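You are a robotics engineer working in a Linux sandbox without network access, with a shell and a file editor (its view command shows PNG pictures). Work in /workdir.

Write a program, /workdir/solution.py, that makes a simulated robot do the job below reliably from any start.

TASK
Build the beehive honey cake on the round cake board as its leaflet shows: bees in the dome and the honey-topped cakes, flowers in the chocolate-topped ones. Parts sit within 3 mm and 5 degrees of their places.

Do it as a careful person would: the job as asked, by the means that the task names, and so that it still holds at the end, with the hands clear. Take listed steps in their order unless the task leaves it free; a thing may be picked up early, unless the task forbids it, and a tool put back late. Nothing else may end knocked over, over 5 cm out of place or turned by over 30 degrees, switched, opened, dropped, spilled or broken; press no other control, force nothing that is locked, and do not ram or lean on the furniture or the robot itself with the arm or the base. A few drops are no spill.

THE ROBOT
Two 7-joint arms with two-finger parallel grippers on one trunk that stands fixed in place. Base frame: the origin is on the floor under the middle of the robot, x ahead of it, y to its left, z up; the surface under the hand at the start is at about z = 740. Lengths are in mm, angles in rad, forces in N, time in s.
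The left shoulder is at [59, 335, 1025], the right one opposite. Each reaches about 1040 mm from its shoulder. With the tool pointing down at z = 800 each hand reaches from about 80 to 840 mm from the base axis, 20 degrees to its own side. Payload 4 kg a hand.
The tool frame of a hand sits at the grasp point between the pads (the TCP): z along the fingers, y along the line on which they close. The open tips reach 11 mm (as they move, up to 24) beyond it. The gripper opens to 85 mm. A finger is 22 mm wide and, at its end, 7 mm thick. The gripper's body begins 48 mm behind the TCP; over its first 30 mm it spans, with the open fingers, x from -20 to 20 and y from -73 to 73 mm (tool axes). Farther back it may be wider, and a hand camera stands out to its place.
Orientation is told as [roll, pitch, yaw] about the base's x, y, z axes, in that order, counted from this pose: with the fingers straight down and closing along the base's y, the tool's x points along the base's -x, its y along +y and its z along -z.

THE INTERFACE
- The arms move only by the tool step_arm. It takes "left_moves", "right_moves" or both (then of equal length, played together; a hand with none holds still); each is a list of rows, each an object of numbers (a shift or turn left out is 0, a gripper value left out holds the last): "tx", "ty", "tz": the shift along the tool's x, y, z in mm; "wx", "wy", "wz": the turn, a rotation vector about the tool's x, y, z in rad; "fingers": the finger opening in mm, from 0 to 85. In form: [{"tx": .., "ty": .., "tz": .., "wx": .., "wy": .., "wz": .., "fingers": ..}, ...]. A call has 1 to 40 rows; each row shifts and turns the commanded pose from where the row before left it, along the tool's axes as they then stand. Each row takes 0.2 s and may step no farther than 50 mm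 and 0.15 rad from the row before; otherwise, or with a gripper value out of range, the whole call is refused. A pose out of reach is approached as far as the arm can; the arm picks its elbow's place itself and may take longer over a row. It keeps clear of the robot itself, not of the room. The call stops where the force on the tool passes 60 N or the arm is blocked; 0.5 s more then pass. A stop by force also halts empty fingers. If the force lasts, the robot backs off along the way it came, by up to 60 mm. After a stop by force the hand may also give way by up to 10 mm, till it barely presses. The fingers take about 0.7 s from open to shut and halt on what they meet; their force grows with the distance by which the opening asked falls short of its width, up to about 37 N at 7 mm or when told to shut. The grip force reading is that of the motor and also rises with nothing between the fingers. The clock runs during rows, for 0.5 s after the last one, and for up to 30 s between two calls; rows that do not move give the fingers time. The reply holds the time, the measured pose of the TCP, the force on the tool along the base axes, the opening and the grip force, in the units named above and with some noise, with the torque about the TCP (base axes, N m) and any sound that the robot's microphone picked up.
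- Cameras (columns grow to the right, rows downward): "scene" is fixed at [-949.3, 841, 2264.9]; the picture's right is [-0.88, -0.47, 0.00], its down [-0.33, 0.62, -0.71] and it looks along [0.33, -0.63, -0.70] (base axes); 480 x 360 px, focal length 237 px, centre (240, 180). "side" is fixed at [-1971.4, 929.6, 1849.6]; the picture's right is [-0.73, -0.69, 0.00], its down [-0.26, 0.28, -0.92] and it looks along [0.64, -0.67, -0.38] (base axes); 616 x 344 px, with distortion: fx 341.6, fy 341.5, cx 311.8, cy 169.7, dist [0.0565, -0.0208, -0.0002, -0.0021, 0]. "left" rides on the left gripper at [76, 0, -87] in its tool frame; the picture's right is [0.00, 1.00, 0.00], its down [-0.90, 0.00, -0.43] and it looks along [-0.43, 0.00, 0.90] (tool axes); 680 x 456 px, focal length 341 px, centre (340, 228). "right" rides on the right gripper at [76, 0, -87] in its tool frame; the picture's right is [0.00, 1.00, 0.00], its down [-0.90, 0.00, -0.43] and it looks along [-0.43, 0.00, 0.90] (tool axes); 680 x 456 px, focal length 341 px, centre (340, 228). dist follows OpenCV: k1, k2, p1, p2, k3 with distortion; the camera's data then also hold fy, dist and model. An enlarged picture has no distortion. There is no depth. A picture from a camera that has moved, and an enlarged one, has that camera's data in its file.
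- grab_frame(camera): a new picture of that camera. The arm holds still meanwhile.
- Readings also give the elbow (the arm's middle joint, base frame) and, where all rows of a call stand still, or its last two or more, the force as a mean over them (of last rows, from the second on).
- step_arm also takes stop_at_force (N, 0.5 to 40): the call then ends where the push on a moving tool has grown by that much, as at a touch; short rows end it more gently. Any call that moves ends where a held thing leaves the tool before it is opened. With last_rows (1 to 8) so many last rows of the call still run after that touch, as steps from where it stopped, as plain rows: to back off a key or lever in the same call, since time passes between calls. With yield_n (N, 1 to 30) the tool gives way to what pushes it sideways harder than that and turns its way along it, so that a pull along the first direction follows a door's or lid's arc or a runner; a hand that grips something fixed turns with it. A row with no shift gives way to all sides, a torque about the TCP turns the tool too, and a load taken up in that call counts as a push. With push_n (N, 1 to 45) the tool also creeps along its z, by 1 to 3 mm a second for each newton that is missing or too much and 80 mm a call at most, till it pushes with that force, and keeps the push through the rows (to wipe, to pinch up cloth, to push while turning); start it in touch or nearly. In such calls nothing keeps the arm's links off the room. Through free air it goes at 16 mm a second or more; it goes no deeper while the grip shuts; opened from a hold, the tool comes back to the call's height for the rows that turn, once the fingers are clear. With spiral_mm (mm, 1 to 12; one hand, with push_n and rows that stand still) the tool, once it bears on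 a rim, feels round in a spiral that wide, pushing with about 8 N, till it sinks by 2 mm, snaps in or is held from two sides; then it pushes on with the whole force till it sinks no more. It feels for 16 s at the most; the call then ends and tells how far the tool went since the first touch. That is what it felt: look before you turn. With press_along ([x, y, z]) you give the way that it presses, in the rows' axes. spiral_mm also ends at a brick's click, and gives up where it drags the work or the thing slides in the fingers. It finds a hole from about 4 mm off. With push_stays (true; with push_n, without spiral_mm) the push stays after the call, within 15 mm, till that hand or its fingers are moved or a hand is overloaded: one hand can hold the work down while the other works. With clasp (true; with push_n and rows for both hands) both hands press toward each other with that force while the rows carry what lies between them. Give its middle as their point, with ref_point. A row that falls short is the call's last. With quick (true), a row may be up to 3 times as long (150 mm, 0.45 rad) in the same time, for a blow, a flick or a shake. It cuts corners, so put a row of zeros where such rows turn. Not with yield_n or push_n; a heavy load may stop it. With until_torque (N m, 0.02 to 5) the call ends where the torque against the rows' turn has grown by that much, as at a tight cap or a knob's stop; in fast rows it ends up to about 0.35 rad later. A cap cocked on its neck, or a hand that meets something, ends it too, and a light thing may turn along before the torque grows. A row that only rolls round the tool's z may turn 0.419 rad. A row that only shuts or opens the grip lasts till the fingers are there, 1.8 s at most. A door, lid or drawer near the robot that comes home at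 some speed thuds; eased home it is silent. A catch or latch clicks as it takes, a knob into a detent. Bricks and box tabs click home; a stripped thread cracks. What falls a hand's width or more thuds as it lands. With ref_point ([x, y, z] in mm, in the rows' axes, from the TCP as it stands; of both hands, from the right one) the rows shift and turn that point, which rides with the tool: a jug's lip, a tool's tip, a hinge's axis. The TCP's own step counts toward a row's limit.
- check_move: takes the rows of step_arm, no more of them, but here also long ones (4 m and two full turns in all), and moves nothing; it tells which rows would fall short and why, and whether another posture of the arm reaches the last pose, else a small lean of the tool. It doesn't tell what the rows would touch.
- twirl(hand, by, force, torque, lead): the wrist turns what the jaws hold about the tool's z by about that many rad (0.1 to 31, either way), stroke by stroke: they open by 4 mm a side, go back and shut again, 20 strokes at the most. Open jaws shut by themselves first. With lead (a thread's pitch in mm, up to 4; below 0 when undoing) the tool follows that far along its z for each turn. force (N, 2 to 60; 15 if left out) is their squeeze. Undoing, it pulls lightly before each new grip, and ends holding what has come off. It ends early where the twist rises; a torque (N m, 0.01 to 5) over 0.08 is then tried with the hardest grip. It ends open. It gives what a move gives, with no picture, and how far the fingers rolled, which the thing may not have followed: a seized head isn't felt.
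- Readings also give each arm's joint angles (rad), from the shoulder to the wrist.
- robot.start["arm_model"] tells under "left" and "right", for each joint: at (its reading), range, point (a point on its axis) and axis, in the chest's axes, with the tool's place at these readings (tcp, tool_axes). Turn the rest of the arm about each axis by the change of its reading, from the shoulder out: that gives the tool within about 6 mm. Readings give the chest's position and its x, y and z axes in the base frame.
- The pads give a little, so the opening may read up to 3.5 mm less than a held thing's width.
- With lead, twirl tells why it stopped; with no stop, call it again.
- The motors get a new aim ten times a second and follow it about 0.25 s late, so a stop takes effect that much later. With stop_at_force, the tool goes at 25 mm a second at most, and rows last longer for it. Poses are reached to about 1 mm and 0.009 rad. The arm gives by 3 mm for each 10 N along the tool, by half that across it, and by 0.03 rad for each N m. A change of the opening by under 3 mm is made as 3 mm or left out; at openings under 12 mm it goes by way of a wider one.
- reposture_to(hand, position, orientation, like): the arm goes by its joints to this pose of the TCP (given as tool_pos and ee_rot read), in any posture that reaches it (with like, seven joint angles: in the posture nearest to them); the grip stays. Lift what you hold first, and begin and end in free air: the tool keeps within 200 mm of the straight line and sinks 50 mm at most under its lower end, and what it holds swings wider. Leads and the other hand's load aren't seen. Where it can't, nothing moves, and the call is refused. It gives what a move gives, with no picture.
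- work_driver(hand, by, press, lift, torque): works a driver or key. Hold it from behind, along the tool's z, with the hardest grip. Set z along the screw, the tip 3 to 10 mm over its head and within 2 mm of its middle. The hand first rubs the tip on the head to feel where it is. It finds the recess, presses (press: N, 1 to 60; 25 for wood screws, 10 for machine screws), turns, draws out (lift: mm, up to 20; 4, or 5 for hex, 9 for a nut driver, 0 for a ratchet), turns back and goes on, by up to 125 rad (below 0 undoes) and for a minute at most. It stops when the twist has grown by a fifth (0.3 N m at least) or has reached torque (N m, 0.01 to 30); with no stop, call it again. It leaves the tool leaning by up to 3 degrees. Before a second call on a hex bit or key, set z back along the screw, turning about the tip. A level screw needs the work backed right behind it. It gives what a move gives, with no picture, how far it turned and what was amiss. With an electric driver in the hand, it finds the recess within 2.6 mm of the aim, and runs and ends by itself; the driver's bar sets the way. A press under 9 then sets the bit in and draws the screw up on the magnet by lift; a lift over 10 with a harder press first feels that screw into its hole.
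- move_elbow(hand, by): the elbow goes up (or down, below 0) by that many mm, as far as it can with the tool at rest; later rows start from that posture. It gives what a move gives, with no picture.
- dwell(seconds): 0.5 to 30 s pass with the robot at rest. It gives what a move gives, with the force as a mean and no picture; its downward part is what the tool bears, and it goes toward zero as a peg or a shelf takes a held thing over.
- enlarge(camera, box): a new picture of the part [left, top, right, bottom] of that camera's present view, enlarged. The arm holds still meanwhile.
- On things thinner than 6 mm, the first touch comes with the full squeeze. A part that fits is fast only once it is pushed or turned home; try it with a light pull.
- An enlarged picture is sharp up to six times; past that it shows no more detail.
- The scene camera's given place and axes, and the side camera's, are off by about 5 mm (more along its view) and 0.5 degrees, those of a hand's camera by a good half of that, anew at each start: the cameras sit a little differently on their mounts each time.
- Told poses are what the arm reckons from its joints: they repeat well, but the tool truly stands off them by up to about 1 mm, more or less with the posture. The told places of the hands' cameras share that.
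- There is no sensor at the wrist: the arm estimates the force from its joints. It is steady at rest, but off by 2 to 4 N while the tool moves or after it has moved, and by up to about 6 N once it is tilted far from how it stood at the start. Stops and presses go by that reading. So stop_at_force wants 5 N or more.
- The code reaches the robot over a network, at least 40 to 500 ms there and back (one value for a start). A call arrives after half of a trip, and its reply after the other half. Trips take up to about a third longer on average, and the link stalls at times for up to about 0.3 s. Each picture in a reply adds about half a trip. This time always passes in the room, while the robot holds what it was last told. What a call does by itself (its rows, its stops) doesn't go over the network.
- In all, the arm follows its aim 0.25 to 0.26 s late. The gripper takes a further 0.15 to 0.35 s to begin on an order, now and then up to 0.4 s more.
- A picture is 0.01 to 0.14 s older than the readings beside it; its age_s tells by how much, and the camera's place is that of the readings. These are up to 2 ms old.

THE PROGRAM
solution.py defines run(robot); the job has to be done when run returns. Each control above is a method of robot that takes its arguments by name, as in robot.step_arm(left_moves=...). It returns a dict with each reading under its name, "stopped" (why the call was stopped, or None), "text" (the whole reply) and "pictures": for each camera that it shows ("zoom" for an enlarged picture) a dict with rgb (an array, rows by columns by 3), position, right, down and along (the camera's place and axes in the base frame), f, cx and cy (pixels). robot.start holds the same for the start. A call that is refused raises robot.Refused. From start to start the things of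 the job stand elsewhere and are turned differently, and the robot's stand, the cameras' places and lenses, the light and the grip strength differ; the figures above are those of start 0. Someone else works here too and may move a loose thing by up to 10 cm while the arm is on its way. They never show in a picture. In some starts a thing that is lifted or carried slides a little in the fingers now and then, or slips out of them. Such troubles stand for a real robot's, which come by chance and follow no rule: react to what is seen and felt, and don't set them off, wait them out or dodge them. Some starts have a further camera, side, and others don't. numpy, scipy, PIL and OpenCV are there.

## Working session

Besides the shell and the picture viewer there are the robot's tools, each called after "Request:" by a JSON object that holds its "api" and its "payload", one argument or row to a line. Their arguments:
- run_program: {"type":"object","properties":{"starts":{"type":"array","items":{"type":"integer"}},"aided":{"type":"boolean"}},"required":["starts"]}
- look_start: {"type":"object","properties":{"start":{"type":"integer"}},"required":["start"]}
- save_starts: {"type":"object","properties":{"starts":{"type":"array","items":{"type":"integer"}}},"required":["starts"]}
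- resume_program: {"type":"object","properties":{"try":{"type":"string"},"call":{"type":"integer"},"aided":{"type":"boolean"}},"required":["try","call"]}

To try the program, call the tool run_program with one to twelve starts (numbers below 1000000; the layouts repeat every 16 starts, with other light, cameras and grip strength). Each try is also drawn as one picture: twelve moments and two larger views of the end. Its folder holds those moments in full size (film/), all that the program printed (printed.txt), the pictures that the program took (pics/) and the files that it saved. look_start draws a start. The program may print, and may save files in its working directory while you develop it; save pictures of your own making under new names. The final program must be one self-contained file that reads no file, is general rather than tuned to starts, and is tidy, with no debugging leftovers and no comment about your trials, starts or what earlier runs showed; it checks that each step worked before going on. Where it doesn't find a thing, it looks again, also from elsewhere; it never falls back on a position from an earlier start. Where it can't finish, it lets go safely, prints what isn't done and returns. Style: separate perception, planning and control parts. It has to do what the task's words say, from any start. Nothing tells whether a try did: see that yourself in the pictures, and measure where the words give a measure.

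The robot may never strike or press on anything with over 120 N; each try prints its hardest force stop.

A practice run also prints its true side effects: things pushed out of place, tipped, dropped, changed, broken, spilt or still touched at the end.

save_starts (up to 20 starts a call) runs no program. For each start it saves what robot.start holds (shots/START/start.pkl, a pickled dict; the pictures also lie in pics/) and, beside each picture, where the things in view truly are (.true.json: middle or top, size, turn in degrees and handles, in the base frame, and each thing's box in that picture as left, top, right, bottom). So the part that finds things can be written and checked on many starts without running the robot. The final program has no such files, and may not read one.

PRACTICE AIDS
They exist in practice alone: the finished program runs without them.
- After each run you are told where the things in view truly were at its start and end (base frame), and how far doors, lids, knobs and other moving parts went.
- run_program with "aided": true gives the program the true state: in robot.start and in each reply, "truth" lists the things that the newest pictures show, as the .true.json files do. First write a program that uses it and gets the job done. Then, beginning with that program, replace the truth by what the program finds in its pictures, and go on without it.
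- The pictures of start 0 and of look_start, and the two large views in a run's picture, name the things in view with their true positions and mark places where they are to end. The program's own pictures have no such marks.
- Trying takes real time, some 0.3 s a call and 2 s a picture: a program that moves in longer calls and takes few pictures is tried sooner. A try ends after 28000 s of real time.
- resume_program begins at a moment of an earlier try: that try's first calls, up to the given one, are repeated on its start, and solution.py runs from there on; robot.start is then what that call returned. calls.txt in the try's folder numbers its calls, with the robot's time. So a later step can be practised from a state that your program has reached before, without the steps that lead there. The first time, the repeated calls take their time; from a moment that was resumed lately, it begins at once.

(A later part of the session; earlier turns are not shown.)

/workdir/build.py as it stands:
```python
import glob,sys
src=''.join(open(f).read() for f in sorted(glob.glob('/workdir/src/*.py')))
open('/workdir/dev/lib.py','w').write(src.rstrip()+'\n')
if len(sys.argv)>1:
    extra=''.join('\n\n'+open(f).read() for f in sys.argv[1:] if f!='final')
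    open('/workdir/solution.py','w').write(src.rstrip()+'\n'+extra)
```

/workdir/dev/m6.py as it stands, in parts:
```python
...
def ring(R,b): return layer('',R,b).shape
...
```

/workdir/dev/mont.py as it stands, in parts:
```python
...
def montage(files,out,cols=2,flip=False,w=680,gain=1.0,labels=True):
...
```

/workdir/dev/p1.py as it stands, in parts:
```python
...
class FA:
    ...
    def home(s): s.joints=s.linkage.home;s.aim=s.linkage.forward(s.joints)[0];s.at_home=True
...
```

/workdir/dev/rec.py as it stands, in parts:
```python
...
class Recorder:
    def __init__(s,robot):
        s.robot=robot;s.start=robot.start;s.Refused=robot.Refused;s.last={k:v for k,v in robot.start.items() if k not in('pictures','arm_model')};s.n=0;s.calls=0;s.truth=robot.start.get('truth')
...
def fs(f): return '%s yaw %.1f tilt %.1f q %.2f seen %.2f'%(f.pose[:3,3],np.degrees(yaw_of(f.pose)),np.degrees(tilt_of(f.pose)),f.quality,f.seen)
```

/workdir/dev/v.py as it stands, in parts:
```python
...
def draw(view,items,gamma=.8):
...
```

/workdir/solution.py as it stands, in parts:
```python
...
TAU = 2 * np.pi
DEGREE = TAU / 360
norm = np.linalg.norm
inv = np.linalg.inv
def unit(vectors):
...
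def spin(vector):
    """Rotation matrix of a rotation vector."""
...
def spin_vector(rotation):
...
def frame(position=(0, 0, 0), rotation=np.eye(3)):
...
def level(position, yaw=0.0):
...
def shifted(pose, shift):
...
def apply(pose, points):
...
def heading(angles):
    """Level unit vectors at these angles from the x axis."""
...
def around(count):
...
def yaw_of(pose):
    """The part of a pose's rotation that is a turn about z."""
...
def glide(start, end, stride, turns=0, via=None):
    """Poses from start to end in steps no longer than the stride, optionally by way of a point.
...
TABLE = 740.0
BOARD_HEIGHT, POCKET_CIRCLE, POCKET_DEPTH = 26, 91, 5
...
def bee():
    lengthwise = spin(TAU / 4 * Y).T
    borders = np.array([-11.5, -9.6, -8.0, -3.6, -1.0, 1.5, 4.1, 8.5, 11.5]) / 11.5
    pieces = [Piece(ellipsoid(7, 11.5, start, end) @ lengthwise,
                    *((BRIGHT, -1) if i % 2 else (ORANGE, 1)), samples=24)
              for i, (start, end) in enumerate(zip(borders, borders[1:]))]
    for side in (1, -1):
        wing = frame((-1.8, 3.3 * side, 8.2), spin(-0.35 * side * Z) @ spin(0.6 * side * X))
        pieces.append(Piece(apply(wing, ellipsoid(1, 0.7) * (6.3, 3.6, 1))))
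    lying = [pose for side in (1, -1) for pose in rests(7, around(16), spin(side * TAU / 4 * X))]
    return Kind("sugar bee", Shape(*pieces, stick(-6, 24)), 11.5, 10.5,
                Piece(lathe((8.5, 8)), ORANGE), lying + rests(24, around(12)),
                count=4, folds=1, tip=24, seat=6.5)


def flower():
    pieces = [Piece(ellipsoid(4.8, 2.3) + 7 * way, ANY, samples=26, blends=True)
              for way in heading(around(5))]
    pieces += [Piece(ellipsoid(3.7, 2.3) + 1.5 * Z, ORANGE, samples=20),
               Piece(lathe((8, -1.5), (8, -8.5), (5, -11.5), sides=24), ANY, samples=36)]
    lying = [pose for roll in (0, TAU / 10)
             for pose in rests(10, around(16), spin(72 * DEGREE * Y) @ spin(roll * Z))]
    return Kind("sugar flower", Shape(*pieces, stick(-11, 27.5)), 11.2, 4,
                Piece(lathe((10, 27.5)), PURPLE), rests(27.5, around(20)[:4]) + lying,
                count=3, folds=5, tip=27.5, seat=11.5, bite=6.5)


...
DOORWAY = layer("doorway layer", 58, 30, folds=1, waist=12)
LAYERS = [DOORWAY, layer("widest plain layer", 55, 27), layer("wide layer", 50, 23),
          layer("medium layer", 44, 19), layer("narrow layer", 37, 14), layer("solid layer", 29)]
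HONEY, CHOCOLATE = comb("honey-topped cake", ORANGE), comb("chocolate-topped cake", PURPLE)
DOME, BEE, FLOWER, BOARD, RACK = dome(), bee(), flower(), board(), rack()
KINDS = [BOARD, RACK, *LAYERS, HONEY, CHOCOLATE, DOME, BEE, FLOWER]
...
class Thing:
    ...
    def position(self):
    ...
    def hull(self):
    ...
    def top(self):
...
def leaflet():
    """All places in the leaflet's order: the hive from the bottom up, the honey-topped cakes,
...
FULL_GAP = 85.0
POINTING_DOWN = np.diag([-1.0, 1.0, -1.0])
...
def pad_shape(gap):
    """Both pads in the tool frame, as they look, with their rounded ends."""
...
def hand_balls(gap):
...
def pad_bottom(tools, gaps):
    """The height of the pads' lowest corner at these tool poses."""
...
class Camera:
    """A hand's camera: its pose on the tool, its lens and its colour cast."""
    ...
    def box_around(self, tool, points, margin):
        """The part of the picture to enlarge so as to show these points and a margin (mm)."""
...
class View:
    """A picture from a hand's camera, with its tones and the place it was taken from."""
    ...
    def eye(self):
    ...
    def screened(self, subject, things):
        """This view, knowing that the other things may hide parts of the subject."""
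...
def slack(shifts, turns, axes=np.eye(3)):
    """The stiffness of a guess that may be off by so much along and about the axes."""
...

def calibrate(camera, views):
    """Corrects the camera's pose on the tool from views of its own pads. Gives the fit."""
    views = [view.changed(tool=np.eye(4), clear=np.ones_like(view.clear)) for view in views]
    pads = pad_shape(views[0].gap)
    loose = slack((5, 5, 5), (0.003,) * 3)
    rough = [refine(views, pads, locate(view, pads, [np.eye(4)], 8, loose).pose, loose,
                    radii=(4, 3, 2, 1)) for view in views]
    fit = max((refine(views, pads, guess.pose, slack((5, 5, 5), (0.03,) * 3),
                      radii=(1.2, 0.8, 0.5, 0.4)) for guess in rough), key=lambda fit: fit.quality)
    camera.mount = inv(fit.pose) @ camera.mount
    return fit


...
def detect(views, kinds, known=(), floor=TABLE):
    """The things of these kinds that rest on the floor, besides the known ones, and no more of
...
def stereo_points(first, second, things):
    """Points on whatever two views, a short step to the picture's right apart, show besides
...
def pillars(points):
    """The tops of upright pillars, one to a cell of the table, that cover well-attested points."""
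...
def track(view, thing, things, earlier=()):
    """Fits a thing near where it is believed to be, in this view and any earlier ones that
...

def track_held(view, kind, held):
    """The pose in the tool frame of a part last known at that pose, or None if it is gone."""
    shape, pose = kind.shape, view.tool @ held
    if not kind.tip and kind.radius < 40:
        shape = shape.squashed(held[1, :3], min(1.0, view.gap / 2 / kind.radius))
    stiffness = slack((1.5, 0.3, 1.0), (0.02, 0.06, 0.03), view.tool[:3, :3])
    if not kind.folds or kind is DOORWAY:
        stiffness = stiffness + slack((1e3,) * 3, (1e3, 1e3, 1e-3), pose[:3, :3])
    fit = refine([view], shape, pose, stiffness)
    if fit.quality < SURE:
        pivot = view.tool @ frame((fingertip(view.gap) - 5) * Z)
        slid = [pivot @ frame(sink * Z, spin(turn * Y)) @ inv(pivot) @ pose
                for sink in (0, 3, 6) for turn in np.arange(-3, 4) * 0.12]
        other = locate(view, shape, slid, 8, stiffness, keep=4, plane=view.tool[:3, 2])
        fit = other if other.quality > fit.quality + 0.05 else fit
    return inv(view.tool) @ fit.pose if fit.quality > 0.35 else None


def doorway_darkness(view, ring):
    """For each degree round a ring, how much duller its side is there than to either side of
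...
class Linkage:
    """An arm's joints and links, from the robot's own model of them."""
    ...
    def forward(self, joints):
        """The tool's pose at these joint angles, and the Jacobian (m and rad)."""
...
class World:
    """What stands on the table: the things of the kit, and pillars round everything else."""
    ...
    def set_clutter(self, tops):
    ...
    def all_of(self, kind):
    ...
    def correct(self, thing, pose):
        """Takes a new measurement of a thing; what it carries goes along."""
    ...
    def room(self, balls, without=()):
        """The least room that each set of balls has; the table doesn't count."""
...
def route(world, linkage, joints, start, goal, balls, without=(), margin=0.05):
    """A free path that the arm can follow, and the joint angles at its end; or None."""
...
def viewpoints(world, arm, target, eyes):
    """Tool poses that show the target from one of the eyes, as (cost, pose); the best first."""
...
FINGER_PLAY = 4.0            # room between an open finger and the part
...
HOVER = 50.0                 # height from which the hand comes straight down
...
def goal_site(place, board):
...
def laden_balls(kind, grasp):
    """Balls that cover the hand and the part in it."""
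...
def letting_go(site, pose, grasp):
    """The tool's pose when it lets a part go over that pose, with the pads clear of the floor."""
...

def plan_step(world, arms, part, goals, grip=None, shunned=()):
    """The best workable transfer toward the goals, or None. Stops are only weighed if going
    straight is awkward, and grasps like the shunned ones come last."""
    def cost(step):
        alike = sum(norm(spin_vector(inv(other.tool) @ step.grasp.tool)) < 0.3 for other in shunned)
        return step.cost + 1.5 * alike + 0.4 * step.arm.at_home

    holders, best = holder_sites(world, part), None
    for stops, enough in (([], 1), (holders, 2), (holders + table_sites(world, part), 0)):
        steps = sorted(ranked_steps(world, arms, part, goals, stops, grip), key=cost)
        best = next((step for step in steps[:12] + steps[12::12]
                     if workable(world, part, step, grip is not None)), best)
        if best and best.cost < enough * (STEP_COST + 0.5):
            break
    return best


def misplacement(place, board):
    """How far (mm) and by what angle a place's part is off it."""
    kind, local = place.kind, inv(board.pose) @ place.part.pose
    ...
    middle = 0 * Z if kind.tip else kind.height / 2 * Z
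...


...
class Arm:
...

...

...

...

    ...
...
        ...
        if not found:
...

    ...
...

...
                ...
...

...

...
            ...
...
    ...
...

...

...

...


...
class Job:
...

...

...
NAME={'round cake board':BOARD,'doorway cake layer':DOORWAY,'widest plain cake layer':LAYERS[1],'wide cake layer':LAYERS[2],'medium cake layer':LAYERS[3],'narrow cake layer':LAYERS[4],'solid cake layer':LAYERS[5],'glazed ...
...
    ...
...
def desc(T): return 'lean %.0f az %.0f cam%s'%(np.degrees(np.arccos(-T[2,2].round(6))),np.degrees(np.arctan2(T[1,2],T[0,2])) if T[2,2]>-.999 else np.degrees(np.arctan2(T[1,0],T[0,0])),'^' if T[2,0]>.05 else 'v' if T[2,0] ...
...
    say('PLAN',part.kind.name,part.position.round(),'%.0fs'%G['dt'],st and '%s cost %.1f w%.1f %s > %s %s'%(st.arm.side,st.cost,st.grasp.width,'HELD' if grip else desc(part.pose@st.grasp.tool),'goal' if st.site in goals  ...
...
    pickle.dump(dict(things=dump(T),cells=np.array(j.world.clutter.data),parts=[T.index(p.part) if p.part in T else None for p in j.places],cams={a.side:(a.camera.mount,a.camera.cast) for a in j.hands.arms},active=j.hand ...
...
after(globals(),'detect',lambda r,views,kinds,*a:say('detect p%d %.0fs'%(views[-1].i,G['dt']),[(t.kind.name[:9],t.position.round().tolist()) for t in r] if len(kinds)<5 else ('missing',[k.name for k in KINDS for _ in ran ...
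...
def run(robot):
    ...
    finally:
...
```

```bash
cd /workdir && cat > src/40_control.py <<'E'
# ======================================================================================
# Control
# ======================================================================================

TOUCH = 7.0                  # force at which a careful move stops
LEAST_GRIP = 1.2             # grip force below which nothing is safely held


class Mishap(Exception):
    """Something did not go as planned; the job looks again and plans anew."""


class Arm:
    """One arm with its gripper and camera. Both arms share one dict of the latest readings."""

    def __init__(self, robot, side, readings):
        self.robot, self.side, self.readings = robot, side, readings
        chest = frame(readings["chest position"], np.array(readings["chest axes"]).T)
        self.linkage = Linkage(readings["arm_model"][side], chest)
        self.home = self.linkage.forward(self.linkage.home)[0]
        self.aim = self.pose
        self.camera = Camera(robot.grab_frame(camera=side)["pictures"][side], self.pose)

    def read(self, name):
        return np.array(self.readings[f"{self.side}_{name}"], float)

    @property
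    def pose(self):
        turn = Rotation.from_euler("xyz", self.read("ee_rot")).as_matrix()
        return frame(self.read("tool_pos"), turn @ POINTING_DOWN)

    @property
    def joints(self):
        return self.read("joint angles")

    @property
    def gap(self):
        return float(self.read("finger_gap"))

    @property
    def grip_force(self):
        return float(self.read("grip_force"))

    @property
    def at_home(self):
        return norm(self.aim[:3, 3] - self.home[:3, 3]) < 20

    def call(self, control, **arguments):
        try:
            reply = getattr(self.robot, control)(**arguments)
        except self.robot.Refused as refusal:
            self.aim = self.pose
            raise Mishap(f"a move was refused: {refusal}") from refusal
        self.readings.update(reply)
        if reply["stopped"] or "commanded pose is now" in reply["text"]:
            self.aim = self.pose
            raise Mishap(reply["stopped"] or "the arm fell short")

    def follow(self, poses, gap=None, **options):
        """Moves through the poses, one a row, and lets the arm come to rest."""
        rows = []
        for pose in poses:
            step, self.aim = inv(self.aim) @ pose, pose
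            rows.append(dict(zip(("tx", "ty", "tz", "wx", "wy", "wz"),
                                 map(float, (*step[:3, 3], *spin_vector(step))))))
        rows += [{}, {}]
        if gap is not None:
            rows[0]["fingers"] = float(min(gap, FULL_GAP))
        for first in range(0, len(rows), 40):
            self.call("step_arm", **{f"{self.side}_moves": rows[first:first + 40]}, **options)

    def move(self, goal, stride=20.0):
        self.follow(glide(self.aim, goal, stride))

    def move_finely(self, goal, point):
        """Moves there, then makes up for what a point of the tool's frame stands off sideways."""
        self.move(goal, 12)
        for _ in range(2):
            error = apply(goal, point) - apply(self.pose, point)
            if norm(error[:2]) < 0.55:
                break
            self.move(shifted(self.aim, 0.6 * error))

    def lower_to(self, z):
        """Goes straight down, the last stretch slowly, and stops at any touch."""
        goal = shifted(self.aim, (z - self.aim[2, 3]) * Z)
        near = shifted(goal, min(6, self.aim[2, 3] - z) * Z)
        self.follow(glide(self.aim, near, 3.5) + glide(near, goal, 2.1), stop_at_force=TOUCH)

    def rise(self, height):
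        near = shifted(self.aim, 8 * Z)
        self.follow(glide(self.aim, near, 4.1) + glide(near, shifted(self.aim, height * Z), 15))

    def set_gap(self, gap):
        self.call("step_arm", **{f"{self.side}_moves": [{"fingers": float(min(gap, FULL_GAP))}]})

    def grip(self, width, squeeze):
        """Closes gently on a part of that width; once more if the grip is too slack."""
        for gap in (width - squeeze, width - squeeze - 3):
            self.set_gap(gap)
            if self.grip_force > LEAST_GRIP:
                return
        raise Mishap("the fingers closed on nothing")

    def go_home(self):
        """Goes by the joints to the resting posture; the hand has to be in free air."""
        if abs(self.joints - self.linkage.home).max() > 0.3 or not self.at_home:
            angles = Rotation.from_matrix(self.home[:3, :3] @ POINTING_DOWN).as_euler("xyz")
            self.call("reposture_to", hand=self.side, position=self.home[:3, 3].tolist(),
                      orientation=angles.tolist(), like=self.linkage.home.tolist())
            self.aim = self.pose

    def look(self, points=None, margin=12.0):
        """A new view: the whole picture, or the part that shows these points."""
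        if points is None:
            picture = self.robot.grab_frame(camera=self.side)["pictures"][self.side]
        else:
            box = self.camera.box_around(self.pose, points, margin)
            picture = self.robot.enlarge(camera=self.side, box=box)["pictures"]["zoom"]
        return View(picture, self.camera, self.pose, self.gap)

    def look_at_pads(self):
        return [self.look(apply(self.pose, pad.vertices), 5) for pad in pad_shape(self.gap).pieces]


E
cat > src/44_hands.py <<'E'
class Hands:
    """Both arms in the world that they know. One works while the other rests at its side."""

    def __init__(self, robot):
        readings = dict(robot.start)
        self.arms = [Arm(robot, side, readings) for side in ("right", "left")]
        self.world = World()
        self.active = self.arms[0]
        self.load = self.grasp = None        # what the active arm holds, and how
        self.way_out = None                  # the height at which it is clear of the parts again

    def travel(self, arm, goal, gap=None):
        if arm is not self.active:
            self.park()
            self.active = arm
        if self.load:
            balls = laden_balls(self.load.kind, self.grasp)
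        else:
            balls = np.vstack([hand_balls(arm.gap), hand_balls(arm.gap if gap is None else gap)])
        found = route(self.world, arm.linkage, arm.joints, arm.aim, goal, balls, [self.load])
        if not found:
            raise Mishap("the arm has no free way")
        arm.follow(found[0], gap)
        if gap is not None and abs(arm.gap - min(gap, FULL_GAP)) > 3:
            arm.set_gap(gap)

    def park(self):
        arm = self.active
        if not arm.at_home:
            try:
                self.travel(arm, arm.home)
            except Mishap:
                back = unit(arm.home[:3, 3] - arm.aim[:3, 3]) * (100, 100, 0)
                arm.move(shifted(arm.aim, back + (arm.home[2, 3] - arm.aim[2, 3]) * Z))
        arm.go_home()

    def back_off(self):
        """Comes straight up from among the parts."""
        height, self.way_out = self.way_out, None
        if height is not None and height > self.active.aim[2, 3] + 8:
            self.active.rise(height - self.active.aim[2, 3])

    def go_and_look(self, target, eyes, points=None, margin=12.0):
        """A view of the target from one of the eyes, the earlier ones preferred."""
        options = [(cost + (arm is not self.active), tool, arm) for arm in self.arms
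                   for cost, tool in viewpoints(self.world, arm, target, eyes)]
        for _, tool, arm in sorted(options, key=lambda option: option[0]):
            if route(self.world, arm.linkage, arm.joints, arm.aim, tool, hand_balls(arm.gap)):
                self.travel(arm, tool)
                return arm.look(points, margin)
        raise Mishap("there is no place to look from")

    def measure(self, view, thing, earlier=()):
        """Brings a thing's pose up to date from a view. Tells whether the view shows it."""
        fit = track(view, thing, self.world.things, earlier)
        if fit:
            self.world.correct(thing, fit.pose)
        return fit is not None

    def take(self, part, step):
        """Comes down on the part, looking twice on the way, grips it and lifts it."""
        arm, grasp, planned = step.arm, step.grasp, part.pose
        tool, views = planned @ grasp.tool, []
        self.travel(arm, shifted(tool, HOVER * Z), grasp.width + 2 * FINGER_PLAY)
        self.way_out = arm.aim[2, 3]
        clear = part.hull[:, 2].max() + 6 - pad_bottom(tool, grasp.width)
        for _ in range(2):
            view = arm.look(part.hull, 16)
            if not self.measure(view, part, views):
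                raise Lost(part)
            views.append(view.screened(part, self.world.things))
            shift, turn = part.position - planned[:3, 3], spin_vector(part.pose @ inv(planned))
            if norm(shift) > 8 or norm(turn) > 0.3:
                raise Mishap("it lies otherwise than it seemed")
            tool = level(planned[:3, 3] + shift * (1, 1, 0), turn[2]) @ shifted(planned, -planned[:3, 3])
            tool = tool @ grasp.tool
            if len(views) == 1 or norm(tool[:2, 3] - arm.aim[:2, 3]) > 0.4:
                arm.move(shifted(tool, clear * Z), 12)
        arm.lower_to(tool[2, 3])
        try:
            arm.grip(grasp.width, 1.5 if part.kind.tip else 4.5)
        except Mishap:
            arm.set_gap(grasp.width + 2 * FINGER_PLAY)
            raise
        held = inv(arm.pose) @ part.pose
        held[1, 3] = (inv(tool) @ part.pose)[1, 3]
        self.load, self.grasp = part, grasp._replace(tool=inv(held))
        part.base, part.studied = None, False
        self.back_off()
        if arm.grip_force < LEAST_GRIP:
            self.check_load(arm.look(self.load_hull()))

    def load_hull(self):
        return apply(self.active.pose @ inv(self.grasp.tool), self.load.kind.shape.hull.vertices)

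    def check_load(self, view):
        """Measures how the part sits in the fingers, where it may have slid."""
        part = self.load
        held = track_held(view, part.kind, inv(self.grasp.tool))
        if held is None:
            part.pose, self.load = view.tool @ inv(self.grasp.tool), None
            raise Lost(part)
        part.pose, self.grasp = view.tool @ held, self.grasp._replace(tool=inv(held))

    def put(self, step):
        """Brings the held part over its site, looks at both twice, lowers it and lets go."""
        arm, part, site = self.active, self.load, step.site
        anchor, kind = site.anchor, part.kind
        planned = anchor.pose if anchor else np.eye(4)

        def release():
            moved = anchor.pose @ inv(planned) if anchor else np.eye(4)
            turn = yaw_of(moved) if anchor and anchor.kind is BOARD else 0.0
            pose = frame(apply(moved, step.pose[:3, 3]), spin(turn * Z) @ step.pose[:3, :3])
            return letting_go(site, pose, self.grasp), pose

        self.travel(arm, shifted(release()[0], HOVER * Z))
        self.way_out, views = arm.aim[2, 3], []
        for _ in range(2):
            view = arm.look(np.vstack([self.load_hull(), *([anchor.hull] if anchor else [])]), 8)
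            self.check_load(view)
            if anchor and not self.measure(view, anchor, views) and not views:
                raise Lost(anchor)
            views.append(view.screened(anchor or part, map(copy.copy, self.others(anchor))))
            tool, pose = release()
            poised = shifted(pose @ self.grasp.tool, (max(kind.tip - kind.seat, POCKET_DEPTH) + 4) * Z)
            if len(views) == 1:
                arm.move(poised, 12)
        arm.move_finely(poised, apply(inv(self.grasp.tool), -kind.tip * Z))
        arm.lower_to(tool[2, 3])
        arm.set_gap(self.grasp.width + 2 * FINGER_PLAY)
        part.pose, part.base, self.load = pose, site.base, None
        self.back_off()
        if not self.measure(arm.look(part.hull, 16), part):
            raise Lost(part)

    def others(self, thing):
        return [other for other in self.world.things if other is not thing]


class Lost(Mishap):
    """A thing isn't where it was believed to be."""

    def __init__(self, thing):
        super().__init__(f"the {thing.kind.name} isn't where it was")
        self.thing = thing


E
cat > src/50_job.py <<'E'
# ======================================================================================
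# The job
# ======================================================================================

CLOSE_ENOUGH = 1.8, 3.5 * DEGREE             # a part farther off its place is set again
ATTEMPTS = 10

# Stations of the survey: rows of (x, z, forward lean), and each arm's y.
SURVEY_ROWS = (440, 1030, 0), (640, 1150, 0.7), (610, 1030, 0.12), (740, 1030, 0.55)
SURVEY_COLUMNS = {"right": (-400, -80), "left": (470, 170)}


class Job:
    def __init__(self, robot):
        self.hands, self.places = Hands(robot), leaflet()
        self.world = self.hands.world

    @property
    def board(self):
        return self.world.all_of(BOARD)[0]

    def wake(self):
        """Sends the arms to their sides, and measures where their cameras sit."""
        for arm in self.hands.arms:
            views = arm.look_at_pads()
            arm.go_home()
            calibrate(arm.camera, views + arm.look_at_pads())

    def survey(self):
        """Looks the whole table over, in pairs of pictures, for the kit and what is in the way."""
        pairs, points, world = [], [], self.world
        for arm in self.hands.arms:
            for row, (x, z, lean) in enumerate(SURVEY_ROWS):
                for y in SURVEY_COLUMNS[arm.side][::(-1) ** row]:
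                    tool = frame((x, y, z), spin(-lean * Y) @ spin(TAU / 2 * Z) @ POINTING_DOWN)
                    self.hands.travel(arm, tool, 0)
                    first = arm.look()
                    arm.move(shifted(tool, 40 * Y), 41)
                    pairs.append((first, arm.look()))
        world.things += detect([view for view, _ in pairs if view.tool[2, 3] < 1100], KINDS,
                               world.things)
        world.set_clutter(pillars(np.vstack([stereo_points(*pair, world.things) for pair in pairs])))

    def search(self, thing):
        """Finds a lost thing again: from where the hand is, then from above, farther and farther
        round where it was."""
        others, last = self.hands.others(thing), np.r_[thing.position[:2], TABLE]
        floors = {None: TABLE} if thing.kind is BOARD else {None: TABLE, self.board: self.board.top[2]}
        for offset in [None, 0 * X, *(110 * heading(around(4)))]:
            if offset is None:
                view = self.hands.active.look()
            else:
                eyes = [last + offset + (-back, 0, 300) for back in (0, 100, 200)]
                view = self.hands.go_and_look(last + offset, eyes)
            for base, floor in floors.items():
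                for found in detect([view], [thing.kind], [o for o in others if o is not base], floor):
                    self.world.correct(thing, found.pose)
                    thing.base, thing.studied = base, False
                    return

    def find_doorway(self, ring):
        """Looks at the ring's side from one way after another, to learn how it is turned."""
        unseen, bearing = np.ones(360), yaw_of(ring.pose) - TAU / 4
        for _ in range(8):
            eyes = [ring.position + out * heading(bearing + aside) + up * Z
                    for aside in (0, 0.35, -0.35, 0.7, -0.7) for out, up in ((190, 190), (150, 170))]
            view = self.hands.go_and_look(ring.position, eyes, ring.hull)
            if not self.hands.measure(view, ring):
                raise Lost(ring)
            darkness = doorway_darkness(view.screened(ring, self.world.things), ring)
            unseen[np.isfinite(darkness)] = 0
            best = np.argmax(np.nan_to_num(darkness))
            if darkness[best] > 0.4 and np.isfinite(darkness[[best - 2, best - 358]]).all():
                ring.pose = ring.pose @ level(0 * Z, best * DEGREE + TAU / 4 - yaw_of(ring.pose))
                ring.studied = True
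                return
            if not darkness[best] > 0.25:
                best = np.argmax(sum(np.roll(unseen, step) * (90 - abs(step)) for step in range(-45, 46)))
            bearing = best * DEGREE
        raise Mishap("its doorway wasn't seen")

    def is_filled(self, place):
        part = place.part
        return bool(part and part.base and (np.array(misplacement(place, self.board)) < CLOSE_ENOUGH).all())

    def choose_part(self, place):
        taken = [other.part for other in self.places if other is not place]
        free = [part for part in self.world.all_of(place.kind) if part not in taken]
        return max(free, key=lambda part: self.world.room(np.r_[part.position, 20][None], [part]))

    def fill(self, place):
        """Works on a place until its part is seen to sit there. Tells whether it does."""
        hands, shunned = self.hands, []
        part = place.part = place.part or self.choose_part(place)
        for _ in range(ATTEMPTS):
            step = None
            try:
                if part.kind is DOORWAY and not part.studied and not hands.load:
                    self.find_doorway(part)
                if self.is_filled(place):
                    return True
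                grip = (hands.active, hands.grasp) if hands.load else None
                step = plan_step(self.world, hands.arms, part, [goal_site(place, self.board)], grip, shunned)
                if not step:
                    raise Mishap("no way to move it was found")
                if not hands.load:
                    hands.take(part, step)
                hands.put(step)
            except Mishap as mishap:
                print(f"{part.kind.name}: {mishap}")
                hands.back_off()
                if isinstance(mishap, Lost):
                    self.search(mishap.thing)
                elif step:
                    shunned.append(step.grasp)
        return False

    def build(self):
        self.wake()
        self.survey()
        for place in self.places:
            if not self.fill(place):
                break
        self.hands.park()


def run(robot):
    Job(robot).build()
E
cat > dev/log.py <<'E'
# development instrumentation: records pictures and prints what the job believes
import sys,traceback
NAME={'round cake board':BOARD,'doorway cake layer':DOORWAY,'widest plain cake layer':LAYERS[1],'wide cake layer':LAYERS[2],'medium cake layer':LAYERS[3],'narrow cake layer':LAYERS[4],'solid cake layer':LAYERS[5],'glazed cake dome':DOME,'honey-topped comb cake':HONEY,'chocolate-topped comb cake':CHOCOLATE,'sugar bee':BEE,'sugar flower':FLOWER}
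G={};EV=[];LOG=open('log.txt','w')
def say(*a): print('%4.0f c%d'%(G['r'].last['time'],G['r'].calls),*a,file=LOG,flush=True)
def mid(kind,pose):
    h=kind.shape.cloud;return apply(pose,(h.min(0)+h.max(0))/2)
def vs(kind,pose):
    T=G['r'].truth;T=T['things'] if isinstance(T,dict) else T
    c=[u for u in T or [] if NAME.get(u['name']) is kind]
    if not c: return ''
    u=min(c,key=lambda u:norm(u['centre']-mid(kind,pose)));return 'ERR %s true yaw %s tilt %s foot %s'%((mid(kind,pose)-u['centre']).round(1),u['yaw'],u['tilt'],u['foot_top_z'][0])
def desc(T): return 'lean %.0f az %.0f cam%s'%(np.degrees(np.arccos(-T[2,2].round(6))),np.degrees(np.arctan2(T[1,2],T[0,2])) if T[2,2]>-.999 else np.degrees(np.arctan2(T[1,0],T[0,0])),'^' if T[2,0]>.05 else 'v' if T[2,0]<-.05 else '-')
def dump(things): return [(KINDS.index(t.kind),t.pose,things.index(t.base) if t.base in things else None,t.studied) for t in things]
def after(owner,name,fn):
    old=owner[name] if isinstance(owner,dict) else getattr(owner,name)
    def new(*a,**k):
        t0=time.process_time();r=old(*a,**k);G['dt']=time.process_time()-t0;fn(r,*a,**k);return r
    if isinstance(owner,dict): owner[name]=new
    else: setattr(owner,name,new)
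def _track(r,view,thing,things,earlier=()):
    EV.append(dict(ev='track',pic=view.i,things=dump(things),i=things.index(thing) if thing in things else None,earlier=[v.i for v in earlier],fit=r and tuple(r)))
    say('  p%d'%view.i,thing.kind.name[:9],'NONE' if r is None else fs(r)+' d %s '%(r.pose[:3,3]-thing.position).round(1),vs(thing.kind,thing.pose if r is None else r.pose))
def _held(r,view,kind,held,*a,**k):
    EV.append(dict(ev='held',pic=view.i,kind=KINDS.index(kind),held=held,fit=r))
    say('  p%d'%view.i,'held','NONE' if r is None else 'd %s turn %s'%((r[:3,3]-held[:3,3]).round(1),np.degrees(spin_vector(r@inv(held))).round(1)),vs(kind,view.tool@(held if r is None else r)))
def _plan(st,world,arms,part,goals,grip=None,*a):
    say('PLAN',part.kind.name,part.position.round(),'%.0fs'%G['dt'],st and '%s cost %.1f w%.1f %s > %s %s'%(st.arm.side,st.cost,st.grasp.width,'HELD' if grip else desc(part.pose@st.grasp.tool),'goal' if st.site in goals else 'hold' if st.site.base else 'table',desc(st.pose@st.grasp.tool)))
    if not grip: checkpoint()
def checkpoint():
    j=G['job'];T=j.world.things
    pickle.dump(dict(things=dump(T),cells=np.array(j.world.clutter.data),parts=[T.index(p.part) if p.part in T else None for p in j.places],cams={a.side:(a.camera.mount,a.camera.cast) for a in j.hands.arms},active=j.hands.active.side),open('ck%d.pkl'%G['r'].calls,'wb'))
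def _look(v,arm,*a,**k): v.i=G['r'].n-1
after(globals(),'track',_track);after(globals(),'track_held',_held);after(globals(),'plan_step',_plan);after(Arm,'look',_look)
after(globals(),'detect',lambda r,views,kinds,*a:say('detect p%d %.0fs'%(views[-1].i,G['dt']),[(t.kind.name[:9],t.position.round().tolist()) for t in r] if len(kinds)<5 else ('missing',[k.name for k in KINDS for _ in range(k.count-sum(t.kind is k for t in [*r,*a[0]]))])))
after(globals(),'calibrate',lambda f,*a:say('cal %.2f'%f.quality))
after(Arm,'set_gap',lambda r,a,g:say('  gap asked %.1f is %.1f force %.1f'%(g,a.gap,a.grip_force)))
after(Arm,'lower_to',lambda r,a,z,*k:say('  lowered off',(a.pose[:3,3]-a.aim[:3,3]).round(1),'F',a.read('wrist_force'),'gap %.1f grip %.1f'%(a.gap,a.grip_force)))
after(Arm,'move_finely',lambda r,a,g,p:say('  fine off',(apply(a.pose,p)-apply(g,p)).round(1),'bias',(a.aim[:3,3]-g[:3,3]).round(1),'F',a.read('wrist_force')))
after(Job,'find_doorway',lambda r,j,t:say('door yaw %.1f'%np.degrees(yaw_of(t.pose)),vs(t.kind,t.pose)))
after(globals(),'misplacement',lambda r,p,b:say('CHECK',p.kind.name,'%.1f mm %.1f deg'%(r[0],np.degrees(r[1]))))
after(Mishap,'__init__',lambda r,s,*a:say('MISHAP',*a))
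def _job(r,j,robot):
    G['job']=j;S=globals().get('STATE')
    if S:
        S=pickle.loads(S);T=j.world.things=[Thing(KINDS[k],p,None,s) for k,p,b,s in S['things']];j.world.clutter=cKDTree(S['cells'])
        for t,(k,p,b,s) in zip(T,S['things']): t.base=None if b is None else T[b]
        for p,i in zip(j.places,S['parts']): p.part=None if i is None else T[i]
        for a in j.hands.arms:
            a.camera.mount,a.camera.cast=S['cams'][a.side]
            if a.side==S['active']: j.hands.active=a
        j.wake=lambda:None;j.survey=lambda:delattr(j,'survey')
after(Job,'__init__',_job)
_run=run
def run(robot):
    G['r']=Recorder(robot)
    try: _run(G['r'])
    except Exception: traceback.print_exc(file=LOG);print(traceback.format_exc()[-400:])
    finally:
        pickle.dump(EV,open('events.pkl','wb'));pickle.dump({a.side:a.camera.mount for a in G['job'].hands.arms},open('mounts.pkl','wb'));checkpoint();say('END cpu %.0f'%time.process_time())
E
python3 build.py dev/rec.py dev/log.py && python3 -c "
import os;os.chdir('/tmp');exec(open('/workdir/solution.py').read())"
```

```text
(no output)
```

Request:
{"api": "run_program", "payload": {
  "starts": [2],
  "aided": true
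}}

```text
start 2: the program ran to its end; ended at 380 s after 271 calls; force stops 0; side effects: none; picture: runs/011_start2/film.png
truly, at the start (base frame, mm): round cake board middle [619.0, 47.0, 753.0], turned -89.0 degrees; doorway cake layer middle [463.0, 438.0, 748.0], turned -132.0 degrees; widest plain cake layer middle [640.0, 268.0, 748.0], turned -177.0 degrees; wide cake layer middle [804.0, 395.0, 748.0], turned 60.0 degrees; medium cake layer middle [507.0, 274.0, 748.0], turned -174.0 degrees; narrow cake layer middle [743.0, -218.0, 748.0], turned 2.0 degrees; solid cake layer middle [663.0, -350.0, 748.0], turned -6.0 degrees; glazed cake dome middle [575.0, -467.0, 751.0], turned -152.0 degrees; honey-topped comb cake middle [796.0, -318.0, 756.0], turned 45.0 degrees; chocolate-topped comb cake middle [398.0, 44.0, 756.0], turned 35.0 degrees; honey-topped comb cake middle [655.0, -220.0, 756.0], turned -63.0 degrees; chocolate-topped comb cake middle [402.0, -414.0, 756.0], turned 67.0 degrees; honey-topped comb cake middle [704.0, -123.0, 756.0], turned -88.0 degrees; chocolate-topped comb cake middle [594.0, -139.0, 756.0], turned -170.0 degrees; sugar bee middle [430.0, -254.0, 747.0], turned 63.0 degrees; sugar flower middle [384.0, -177.0, 756.0], turned 16.0 degrees
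truly, at the end (base frame, mm): round cake board middle [619.0, 46.0, 753.0], turned -89.0 degrees; doorway cake layer middle [620.0, 45.0, 768.0], turned -93.0 degrees; widest plain cake layer middle [623.0, 49.0, 784.0], turned 142.0 degrees; wide cake layer middle [804.0, 395.0, 748.0], turned 60.0 degrees; medium cake layer middle [507.0, 274.0, 748.0], turned -174.0 degrees; narrow cake layer middle [743.0, -218.0, 748.0], turned 2.0 degrees; solid cake layer middle [663.0, -350.0, 748.0], turned -6.0 degrees; glazed cake dome middle [575.0, -467.0, 751.0], turned -152.0 degrees; honey-topped comb cake middle [796.0, -318.0, 756.0], turned 45.0 degrees; chocolate-topped comb cake middle [398.0, 44.0, 756.0], turned 35.0 degrees; honey-topped comb cake middle [655.0, -220.0, 756.0], turned -63.0 degrees; chocolate-topped comb cake middle [402.0, -414.0, 756.0], turned 67.0 degrees; honey-topped comb cake middle [704.0, -123.0, 756.0], turned -88.0 degrees; chocolate-topped comb cake middle [594.0, -139.0, 756.0], turned -170.0 degrees; sugar bee middle [430.0, -254.0, 747.0], turned 63.0 degrees; sugar flower middle [384.0, -177.0, 756.0], turned 16.0 degrees
widest plain layer: the widest plain layer isn't where it was
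widest plain layer: the widest plain layer isn't where it was
```

```bash
cd /workdir; head -70 runs/011_start2/log.txt | cut -c1-190
```

```text
   9 c7 cal 0.94
  18 c12 cal 0.81
  89 c77 detect p40 12s ('missing', [])
 113 c80   p42 doorway l [463.22 437.66 738.99] yaw -0.0 tilt 0.0 q 1.00 seen 0.99 d [-0.3 -0.1 -0.4]  ERR [ 0.2 -0.3 -1. ] true yaw -132.0 tilt 0 foot 740.0
 122 c83   p43 doorway l [463.1  438.02 739.04] yaw -0.0 tilt 0.1 q 1.00 seen 0.99 d [-0.1  0.4  0.1]  ERR [ 0.1  0.  -1. ] true yaw -132.0 tilt 0 foot 740.0
 125 c85   p44 doorway l [463.37 437.97 739.13] yaw -0.0 tilt 0.0 q 1.00 seen 0.93 d [ 0.3 -0.   0.1]  ERR [ 0.4 -0.  -0.9] true yaw -132.0 tilt 0 foot 740.0
 134 c88   p45 doorway l [462.92 438.23 739.06] yaw -0.0 tilt 0.0 q 1.00 seen 0.99 d [-0.4  0.3 -0.1]  ERR [-0.1  0.2 -0.9] true yaw -132.0 tilt 0 foot 740.0
 136 c90   p46 doorway l [463.08 438.17 738.79] yaw -0.0 tilt 0.1 q 1.00 seen 0.92 d [ 0.2 -0.1 -0.3]  ERR [ 0.1  0.2 -1.2] true yaw -132.0 tilt 0 foot 740.0
 138 c92   p47 doorway l [463.16 438.28 738.82] yaw -0.0 tilt 0.1 q 1.00 seen 0.90 d [0.1 0.1 0. ]  ERR [ 0.1  0.3 -1.2] true yaw -132.0 tilt 0 foot 740.0
 139 c94   p48 doorway l [463.29 438.13 738.79] yaw 0.0 tilt 0.1 q 1.00 seen 0.93 d [ 0.1 -0.1 -0. ]  ERR [ 0.3  0.1 -1.2] true yaw -132.0 tilt 0 foot 740.0
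 139 c94 door yaw -131.0 ERR [ 0.3  0.1 -1.2] true yaw -132.0 tilt 0 foot 740.0
 139 c94 PLAN doorway layer [463. 438. 739.] 0s left cost 0.3 w30.1 lean 0 az -56 cam- > goal lean 0 az -14 cam-
 150 c97   p49 doorway l [462.92 437.55 739.3 ] yaw -131.0 tilt 0.1 q 1.00 seen 0.84 d [-0.4 -0.6  0.5]  ERR [-0.1 -0.5 -0.7] true yaw -132.0 tilt 0 foot 740.0
 152 c99   p50 doorway l [462.81 437.63 739.14] yaw -131.0 tilt 0.4 q 1.00 seen 0.84 d [-0.1  0.1 -0.2]  ERR [-0.1 -0.4 -0.9] true yaw -132.0 tilt 0 foot 740.0
 154 c100   lowered off [1.1 0.6 1. ] F [-2.2  1.4  1.2] gap 38.1 grip 0.0
 156 c101   gap asked 25.6 is 27.2 force 7.6
 161 c104   p51 held d [-1.  -0.   2.2] turn [-1.6 -3.6  0. ] ERR [-0.8  0.6 -1.6] true yaw -90.0 tilt 2 foot 809.0
 161 c104   p51 board [619.72  46.86 765.25] yaw -89.0 tilt 0.1 q 0.83 seen 0.49 d [ 0.2 -0.2 -0.1]  ERR [ 0.7 -0.1 -0.8] true yaw -89.0 tilt 0 foot 740.0
 163 c106   p52 held d [-0.7 -0.   0.6] turn [-0.5 -0.3 -0. ] ERR [-1.4  0.5 -3.2] true yaw -90.0 tilt 5 foot 765.0
 163 c106   p52 board [619.68  46.74 765.12] yaw -89.0 tilt 0.2 q 0.80 seen 0.49 d [-0.  -0.1 -0.1]  ERR [ 0.7 -0.2 -0.9] true yaw -89.0 tilt 0 foot 740.0
 165 c107   fine off [0.1 0.4 0.7] bias [0. 0. 0.] F [-1.9  1.5 -0.4]
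 167 c108   lowered off [0.1 0.5 0.4] F [-1.4  1.2 -0.2] gap 26.5 grip 3.1
 168 c109   gap asked 38.1 is 38.1 force 0.0
 170 c111   p53 doorway l [620.16  46.92 759.04] yaw -89.0 tilt 0.2 q 1.00 seen 0.83 d [ 0.5  0.2 -1.1]  ERR [ 0.2 -0.1 -1. ] true yaw -90.0 tilt 0 foot 760.0
 174 c113   p54 doorway l [619.9   46.8  759.17] yaw -89.0 tilt 0.1 q 0.99 seen 0.99 d [-0.3 -0.1  0.1]  ERR [-0.1 -0.2 -0.8] true yaw -90.0 tilt 0 foot 760.0
 174 c113 door yaw -90.0 ERR [-0.1 -0.2 -0.8] true yaw -90.0 tilt 0 foot 760.0
 174 c113 CHECK doorway layer 1.0 mm 1.0 deg
 174 c113 PLAN widest plain layer [641. 268. 740.] 0s left cost 0.2 w30.3 lean 0 az -0 cam- > goal lean 0 az -29 cam-
 178 c115   p55 widest pl [640.54 268.02 739.19] yaw -0.0 tilt 0.1 q 1.00 seen 0.84 d [-0.1  0.3 -0.5]  ERR [ 0.5  0.  -0.8] true yaw -177.0 tilt 0 foot 740.0
 180 c117   p56 widest pl [640.35 267.83 739.1 ] yaw -0.0 tilt 0.2 q 0.99 seen 0.84 d [-0.2 -0.2 -0.1]  ERR [ 0.4 -0.2 -0.9] true yaw -177.0 tilt 0 foot 740.0
 183 c118   lowered off [0.9 0.3 0.8] F [-1.2 -0.3  0.1] gap 38.1 grip 0.0
 184 c119   gap asked 25.8 is 27.5 force 6.3
 189 c122   p57 held d [-2.3 -3.1  7. ] turn [ 2.8 -2.1  0. ] ERR [-1.4  4.1 -6.6] true yaw 156.0 tilt 1 foot 826.0
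 189 c122   p57 board [619.44  46.65 765.05] yaw -89.0 tilt 0.2 q 0.91 seen 0.52 d [-0.2 -0.1 -0.1]  ERR [ 0.4 -0.3 -1. ] true yaw -89.0 tilt 0 foot 740.0
 191 c124   p58 held d [-0.8 -0.1 -0.1] turn [ 0.3 -0.9 -0. ] ERR [-1.9  3.9 -6.8] true yaw 155.0 tilt 3 foot 789.0
 191 c124   p58 board [619.35  46.66 765.05] yaw -89.1 tilt 0.2 q 0.84 seen 0.52 d [-0.1  0.   0. ]  ERR [ 0.3 -0.3 -0.9] true yaw -89.0 tilt 0 foot 740.0
 193 c125   fine off [-0.1  0.1  1.1] bias [0. 0. 0.] F [-1.7  1.4 -0.1]
 194 c126   lowered off [-0.1 -0.3  0.8] F [0.  1.5 0.7] gap 26.9 grip 3.0
 196 c127   gap asked 38.3 is 38.8 force 0.0
 198 c129   p59 widest pl [621.45  42.77 775.1 ] yaw -29.1 tilt 0.3 q 1.00 seen 0.84 d [ 2.1 -3.9 -1. ]  ERR [-0.5 -0.2 -0.9] true yaw 155.0 tilt 0 foot 776.0
 198 c129 CHECK widest plain layer 4.5 mm 0.2 deg
 198 c129 PLAN widest plain layer [621.  43. 775.] 0s left cost 0.4 w30.3 lean 0 az -29 cam- > goal lean 0 az -29 cam-
 200 c131   p60 widest pl [621.44  43.16 774.91] yaw -29.1 tilt 0.5 q 1.00 seen 0.84 d [-0.   0.4 -0.2]  ERR [-0.5  0.1 -1.1] true yaw 155.0 tilt 0 foot 776.0
 202 c133   p61 widest pl [621.38  43.12 774.93] yaw -29.1 tilt 0.5 q 1.00 seen 0.84 d [-0.1 -0.   0. ]  ERR [-0.6  0.1 -1.1] true yaw 155.0 tilt 0 foot 776.0
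 205 c134   lowered off [-0.1  0.3  0.8] F [-0.9  1.4  1.1] gap 38.8 grip 0.0
 206 c135   gap asked 25.8 is 32.3 force 10.5
 209 c138   p62 held NONE ERR [  0.3   1.1 -19.4] true yaw 159.0 tilt 9 foot 838.0
 209 c138 MISHAP the widest plain layer isn't where it was
 209 c139 detect p63 0s []
 209 c139 detect p63 0s []
 212 c141 detect p64 0s []
 212 c141 detect p64 0s []
 214 c143 detect p65 0s []
 214 c143 detect p65 0s []
 217 c145 detect p66 0s []
 217 c145 detect p66 0s []
 220 c147 detect p67 0s []
 220 c147 detect p67 0s []
 223 c149 detect p68 0s []
 223 c149 detect p68 0s []
 223 c149 PLAN widest plain layer [619.  47. 828.] 0s left cost 0.2 w30.3 lean 0 az -29 cam- > goal lean 0 az -29 cam-
 226 c151   p69 widest pl NONE ERR [-23.7  63.1  53.6] true yaw 134.0 tilt 9 foot 763.0
 226 c151 MISHAP the widest plain layer isn't where it was
 226 c152 detect p70 0s []
 226 c152 detect p70 0s []
 229 c154 detect p71 0s []
 229 c154 detect p71 0s [('widest pl', [644.0, -18.0, 766.0])]
 229 c154 CHECK widest plain layer 70.1 mm 0.2 deg
 229 c154 PLAN widest plain layer [644. -18. 766.] 0s left cost 0.7 w30.3 lean 0 az -45 cam- > goal lean 0 az -29 cam-
 232 c156   p72 widest pl [642.56 -15.8  766.51] yaw 0.0 tilt 0.2 q 0.54 seen 0.83 d [-1.5  2.3  1. ]  ERR [-0.4  0.2 -7.5] true yaw 134.0 tilt 9 foot 763.0
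```

```bash
cd /workdir; tail -n +71 runs/011_start2/log.txt | grep -E "gap asked 2|held|CHECK|MISHAP|END" | cut -c1-150; cat > dev/ev.py <<'E'
# python3 -m dev.ev RUN cols pics... : draw the recorded fits on the recorded pictures
from dev.v import *
def events(run): return pickle.load(open(f'runs/{run}/events.pkl','rb'))
def things_of(D):
    T=[Thing(KINDS[k],p,None,s) for k,p,b,s in D]
    for t,(k,p,b,s) in zip(T,D): t.base=None if b is None else T[b]
    return T
if __name__=='__main__':
    run=sys.argv[1];R=Run(run);E=events(run);c=int(sys.argv[2]);ims=[]
    for a in sys.argv[3:]:
        a=list(map(int,a.split('-')))
        for i in range(a[0],a[-1]+1):
            v=R[i];it=[]
            for e in E:
                if e['pic']!=i or os.environ.get('RAW'): continue
                if e['ev']=='track' and e['i'] is not None: k,p=e['things'][e['i']][:2];it.append((KINDS[k].shape,e['fit'][0] if e['fit'] else p,'%.2f'%e['fit'][1] if e['fit'] else 'NONE'))
                if e['ev']=='held': it.append((KINDS[e['kind']].shape,v.tool@(e['held'] if e['fit'] is None else e['fit']),'NONE' if e['fit'] is None else ''))
            ims.append(draw(v,it))
    montage(ims,'view/a.png',cols=c,w=min(680,1360//c))
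E
python3 -m dev.ev 011_start2 2 51 57 62 56
```

```text
 238 c160   gap asked 25.8 is 27.2 force 7.3
 242 c163   p74 held d [-6.7  1.5  6.1] turn [-0.9 -7.   0. ] ERR [ -5.5   1.9 -10.5] true yaw 149.0 tilt 3 foot 828.0
 244 c165   p75 held d [-0.1 -0.   0. ] turn [-0. -0. -0.] ERR [ -4.8   1.2 -10.8] true yaw 148.0 tilt 5 foot 791.0
 251 c170 CHECK widest plain layer 5.4 mm 0.5 deg
 258 c176   gap asked 25.8 is 27.5 force 8.7
 261 c179   p79 held d [-2.1  5.3  3.3] turn [-3.8 -2.  -0. ] ERR [-4.4 -2.7 -4.2] true yaw 147.0 tilt 1 foot 827.0
 264 c181   p80 held d [ 0.7 -0.1 -0.5] turn [-1.2  0.5 -0.1] ERR [-3.4 -3.  -3.7] true yaw 147.0 tilt 4 foot 785.0
 270 c186 CHECK widest plain layer 5.2 mm 0.2 deg
 278 c192   gap asked 25.8 is 27.2 force 8.5
 281 c195   p84 held d [-2.   5.1  4.9] turn [-2.5 -1.6 -0. ] ERR [-5.  -3.1 -5.3] true yaw 146.0 tilt 1 foot 827.0
 283 c197   p85 held d [-2.4 -3.1  3.8] turn [-0.3 -0.9  0. ] ERR [-4.7  1.2 -9.7] true yaw 146.0 tilt 3 foot 788.0
 290 c202 CHECK widest plain layer 5.4 mm 0.4 deg
 298 c208   gap asked 25.8 is 27.5 force 7.3
 301 c211   p89 held d [-2.1  5.9  2.8] turn [-4.  -2.3 -0.1] ERR [-3.9 -3.7 -2.9] true yaw 146.0 tilt 0 foot 828.0
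 303 c213   p90 held d [ 0.2  0.1 -0.6] turn [-0.9 -0.1 -0. ] ERR [-3.8 -3.2 -3.7] true yaw 145.0 tilt 4 foot 784.0
 311 c219 CHECK widest plain layer 5.7 mm 0.3 deg
 319 c225   gap asked 25.8 is 26.9 force 6.5
 322 c228   p94 held d [-3.9  4.3  6. ] turn [-3.2 -3.7  0.2] ERR [-5.5 -1.3 -6.8] true yaw 143.0 tilt 0 foot 828.0
 325 c230   p95 held d [ 0.6 -0.  -0.2] turn [-0.6  0.7 -0.1] ERR [-4.3 -1.2 -6.7] true yaw 143.0 tilt 5 foot 786.0
 333 c236 CHECK widest plain layer 6.0 mm 0.3 deg
 340 c242   gap asked 25.8 is 27.5 force 5.2
 344 c245   p99 held d [-2.1  4.2  5.1] turn [-3.  -0.9 -0. ] ERR [-4.1 -1.4 -5.6] true yaw 142.0 tilt 1 foot 826.0
 346 c247   p100 held d [-1.1  0.1 -0.6] turn [-0.8 -1.7  0.1] ERR [-4.4 -1.1 -5.2] true yaw 142.0 tilt 3 foot 788.0
 354 c253 CHECK widest plain layer 5.7 mm 0.2 deg
 361 c259   gap asked 25.8 is 26.9 force 5.7
 365 c262   p104 held d [-2.6  5.2  3.2] turn [-3.7 -2.  -0.1] ERR [-4.4 -2.7 -4.1] true yaw 142.0 tilt 1 foot 827.0
 367 c264   p105 held d [ 0.1  0.  -0.3] turn [-0.7 -0.1 -0. ] ERR [-3.8 -2.4 -4.3] true yaw 141.0 tilt 4 foot 785.0
 380 c271 END cpu 31
```

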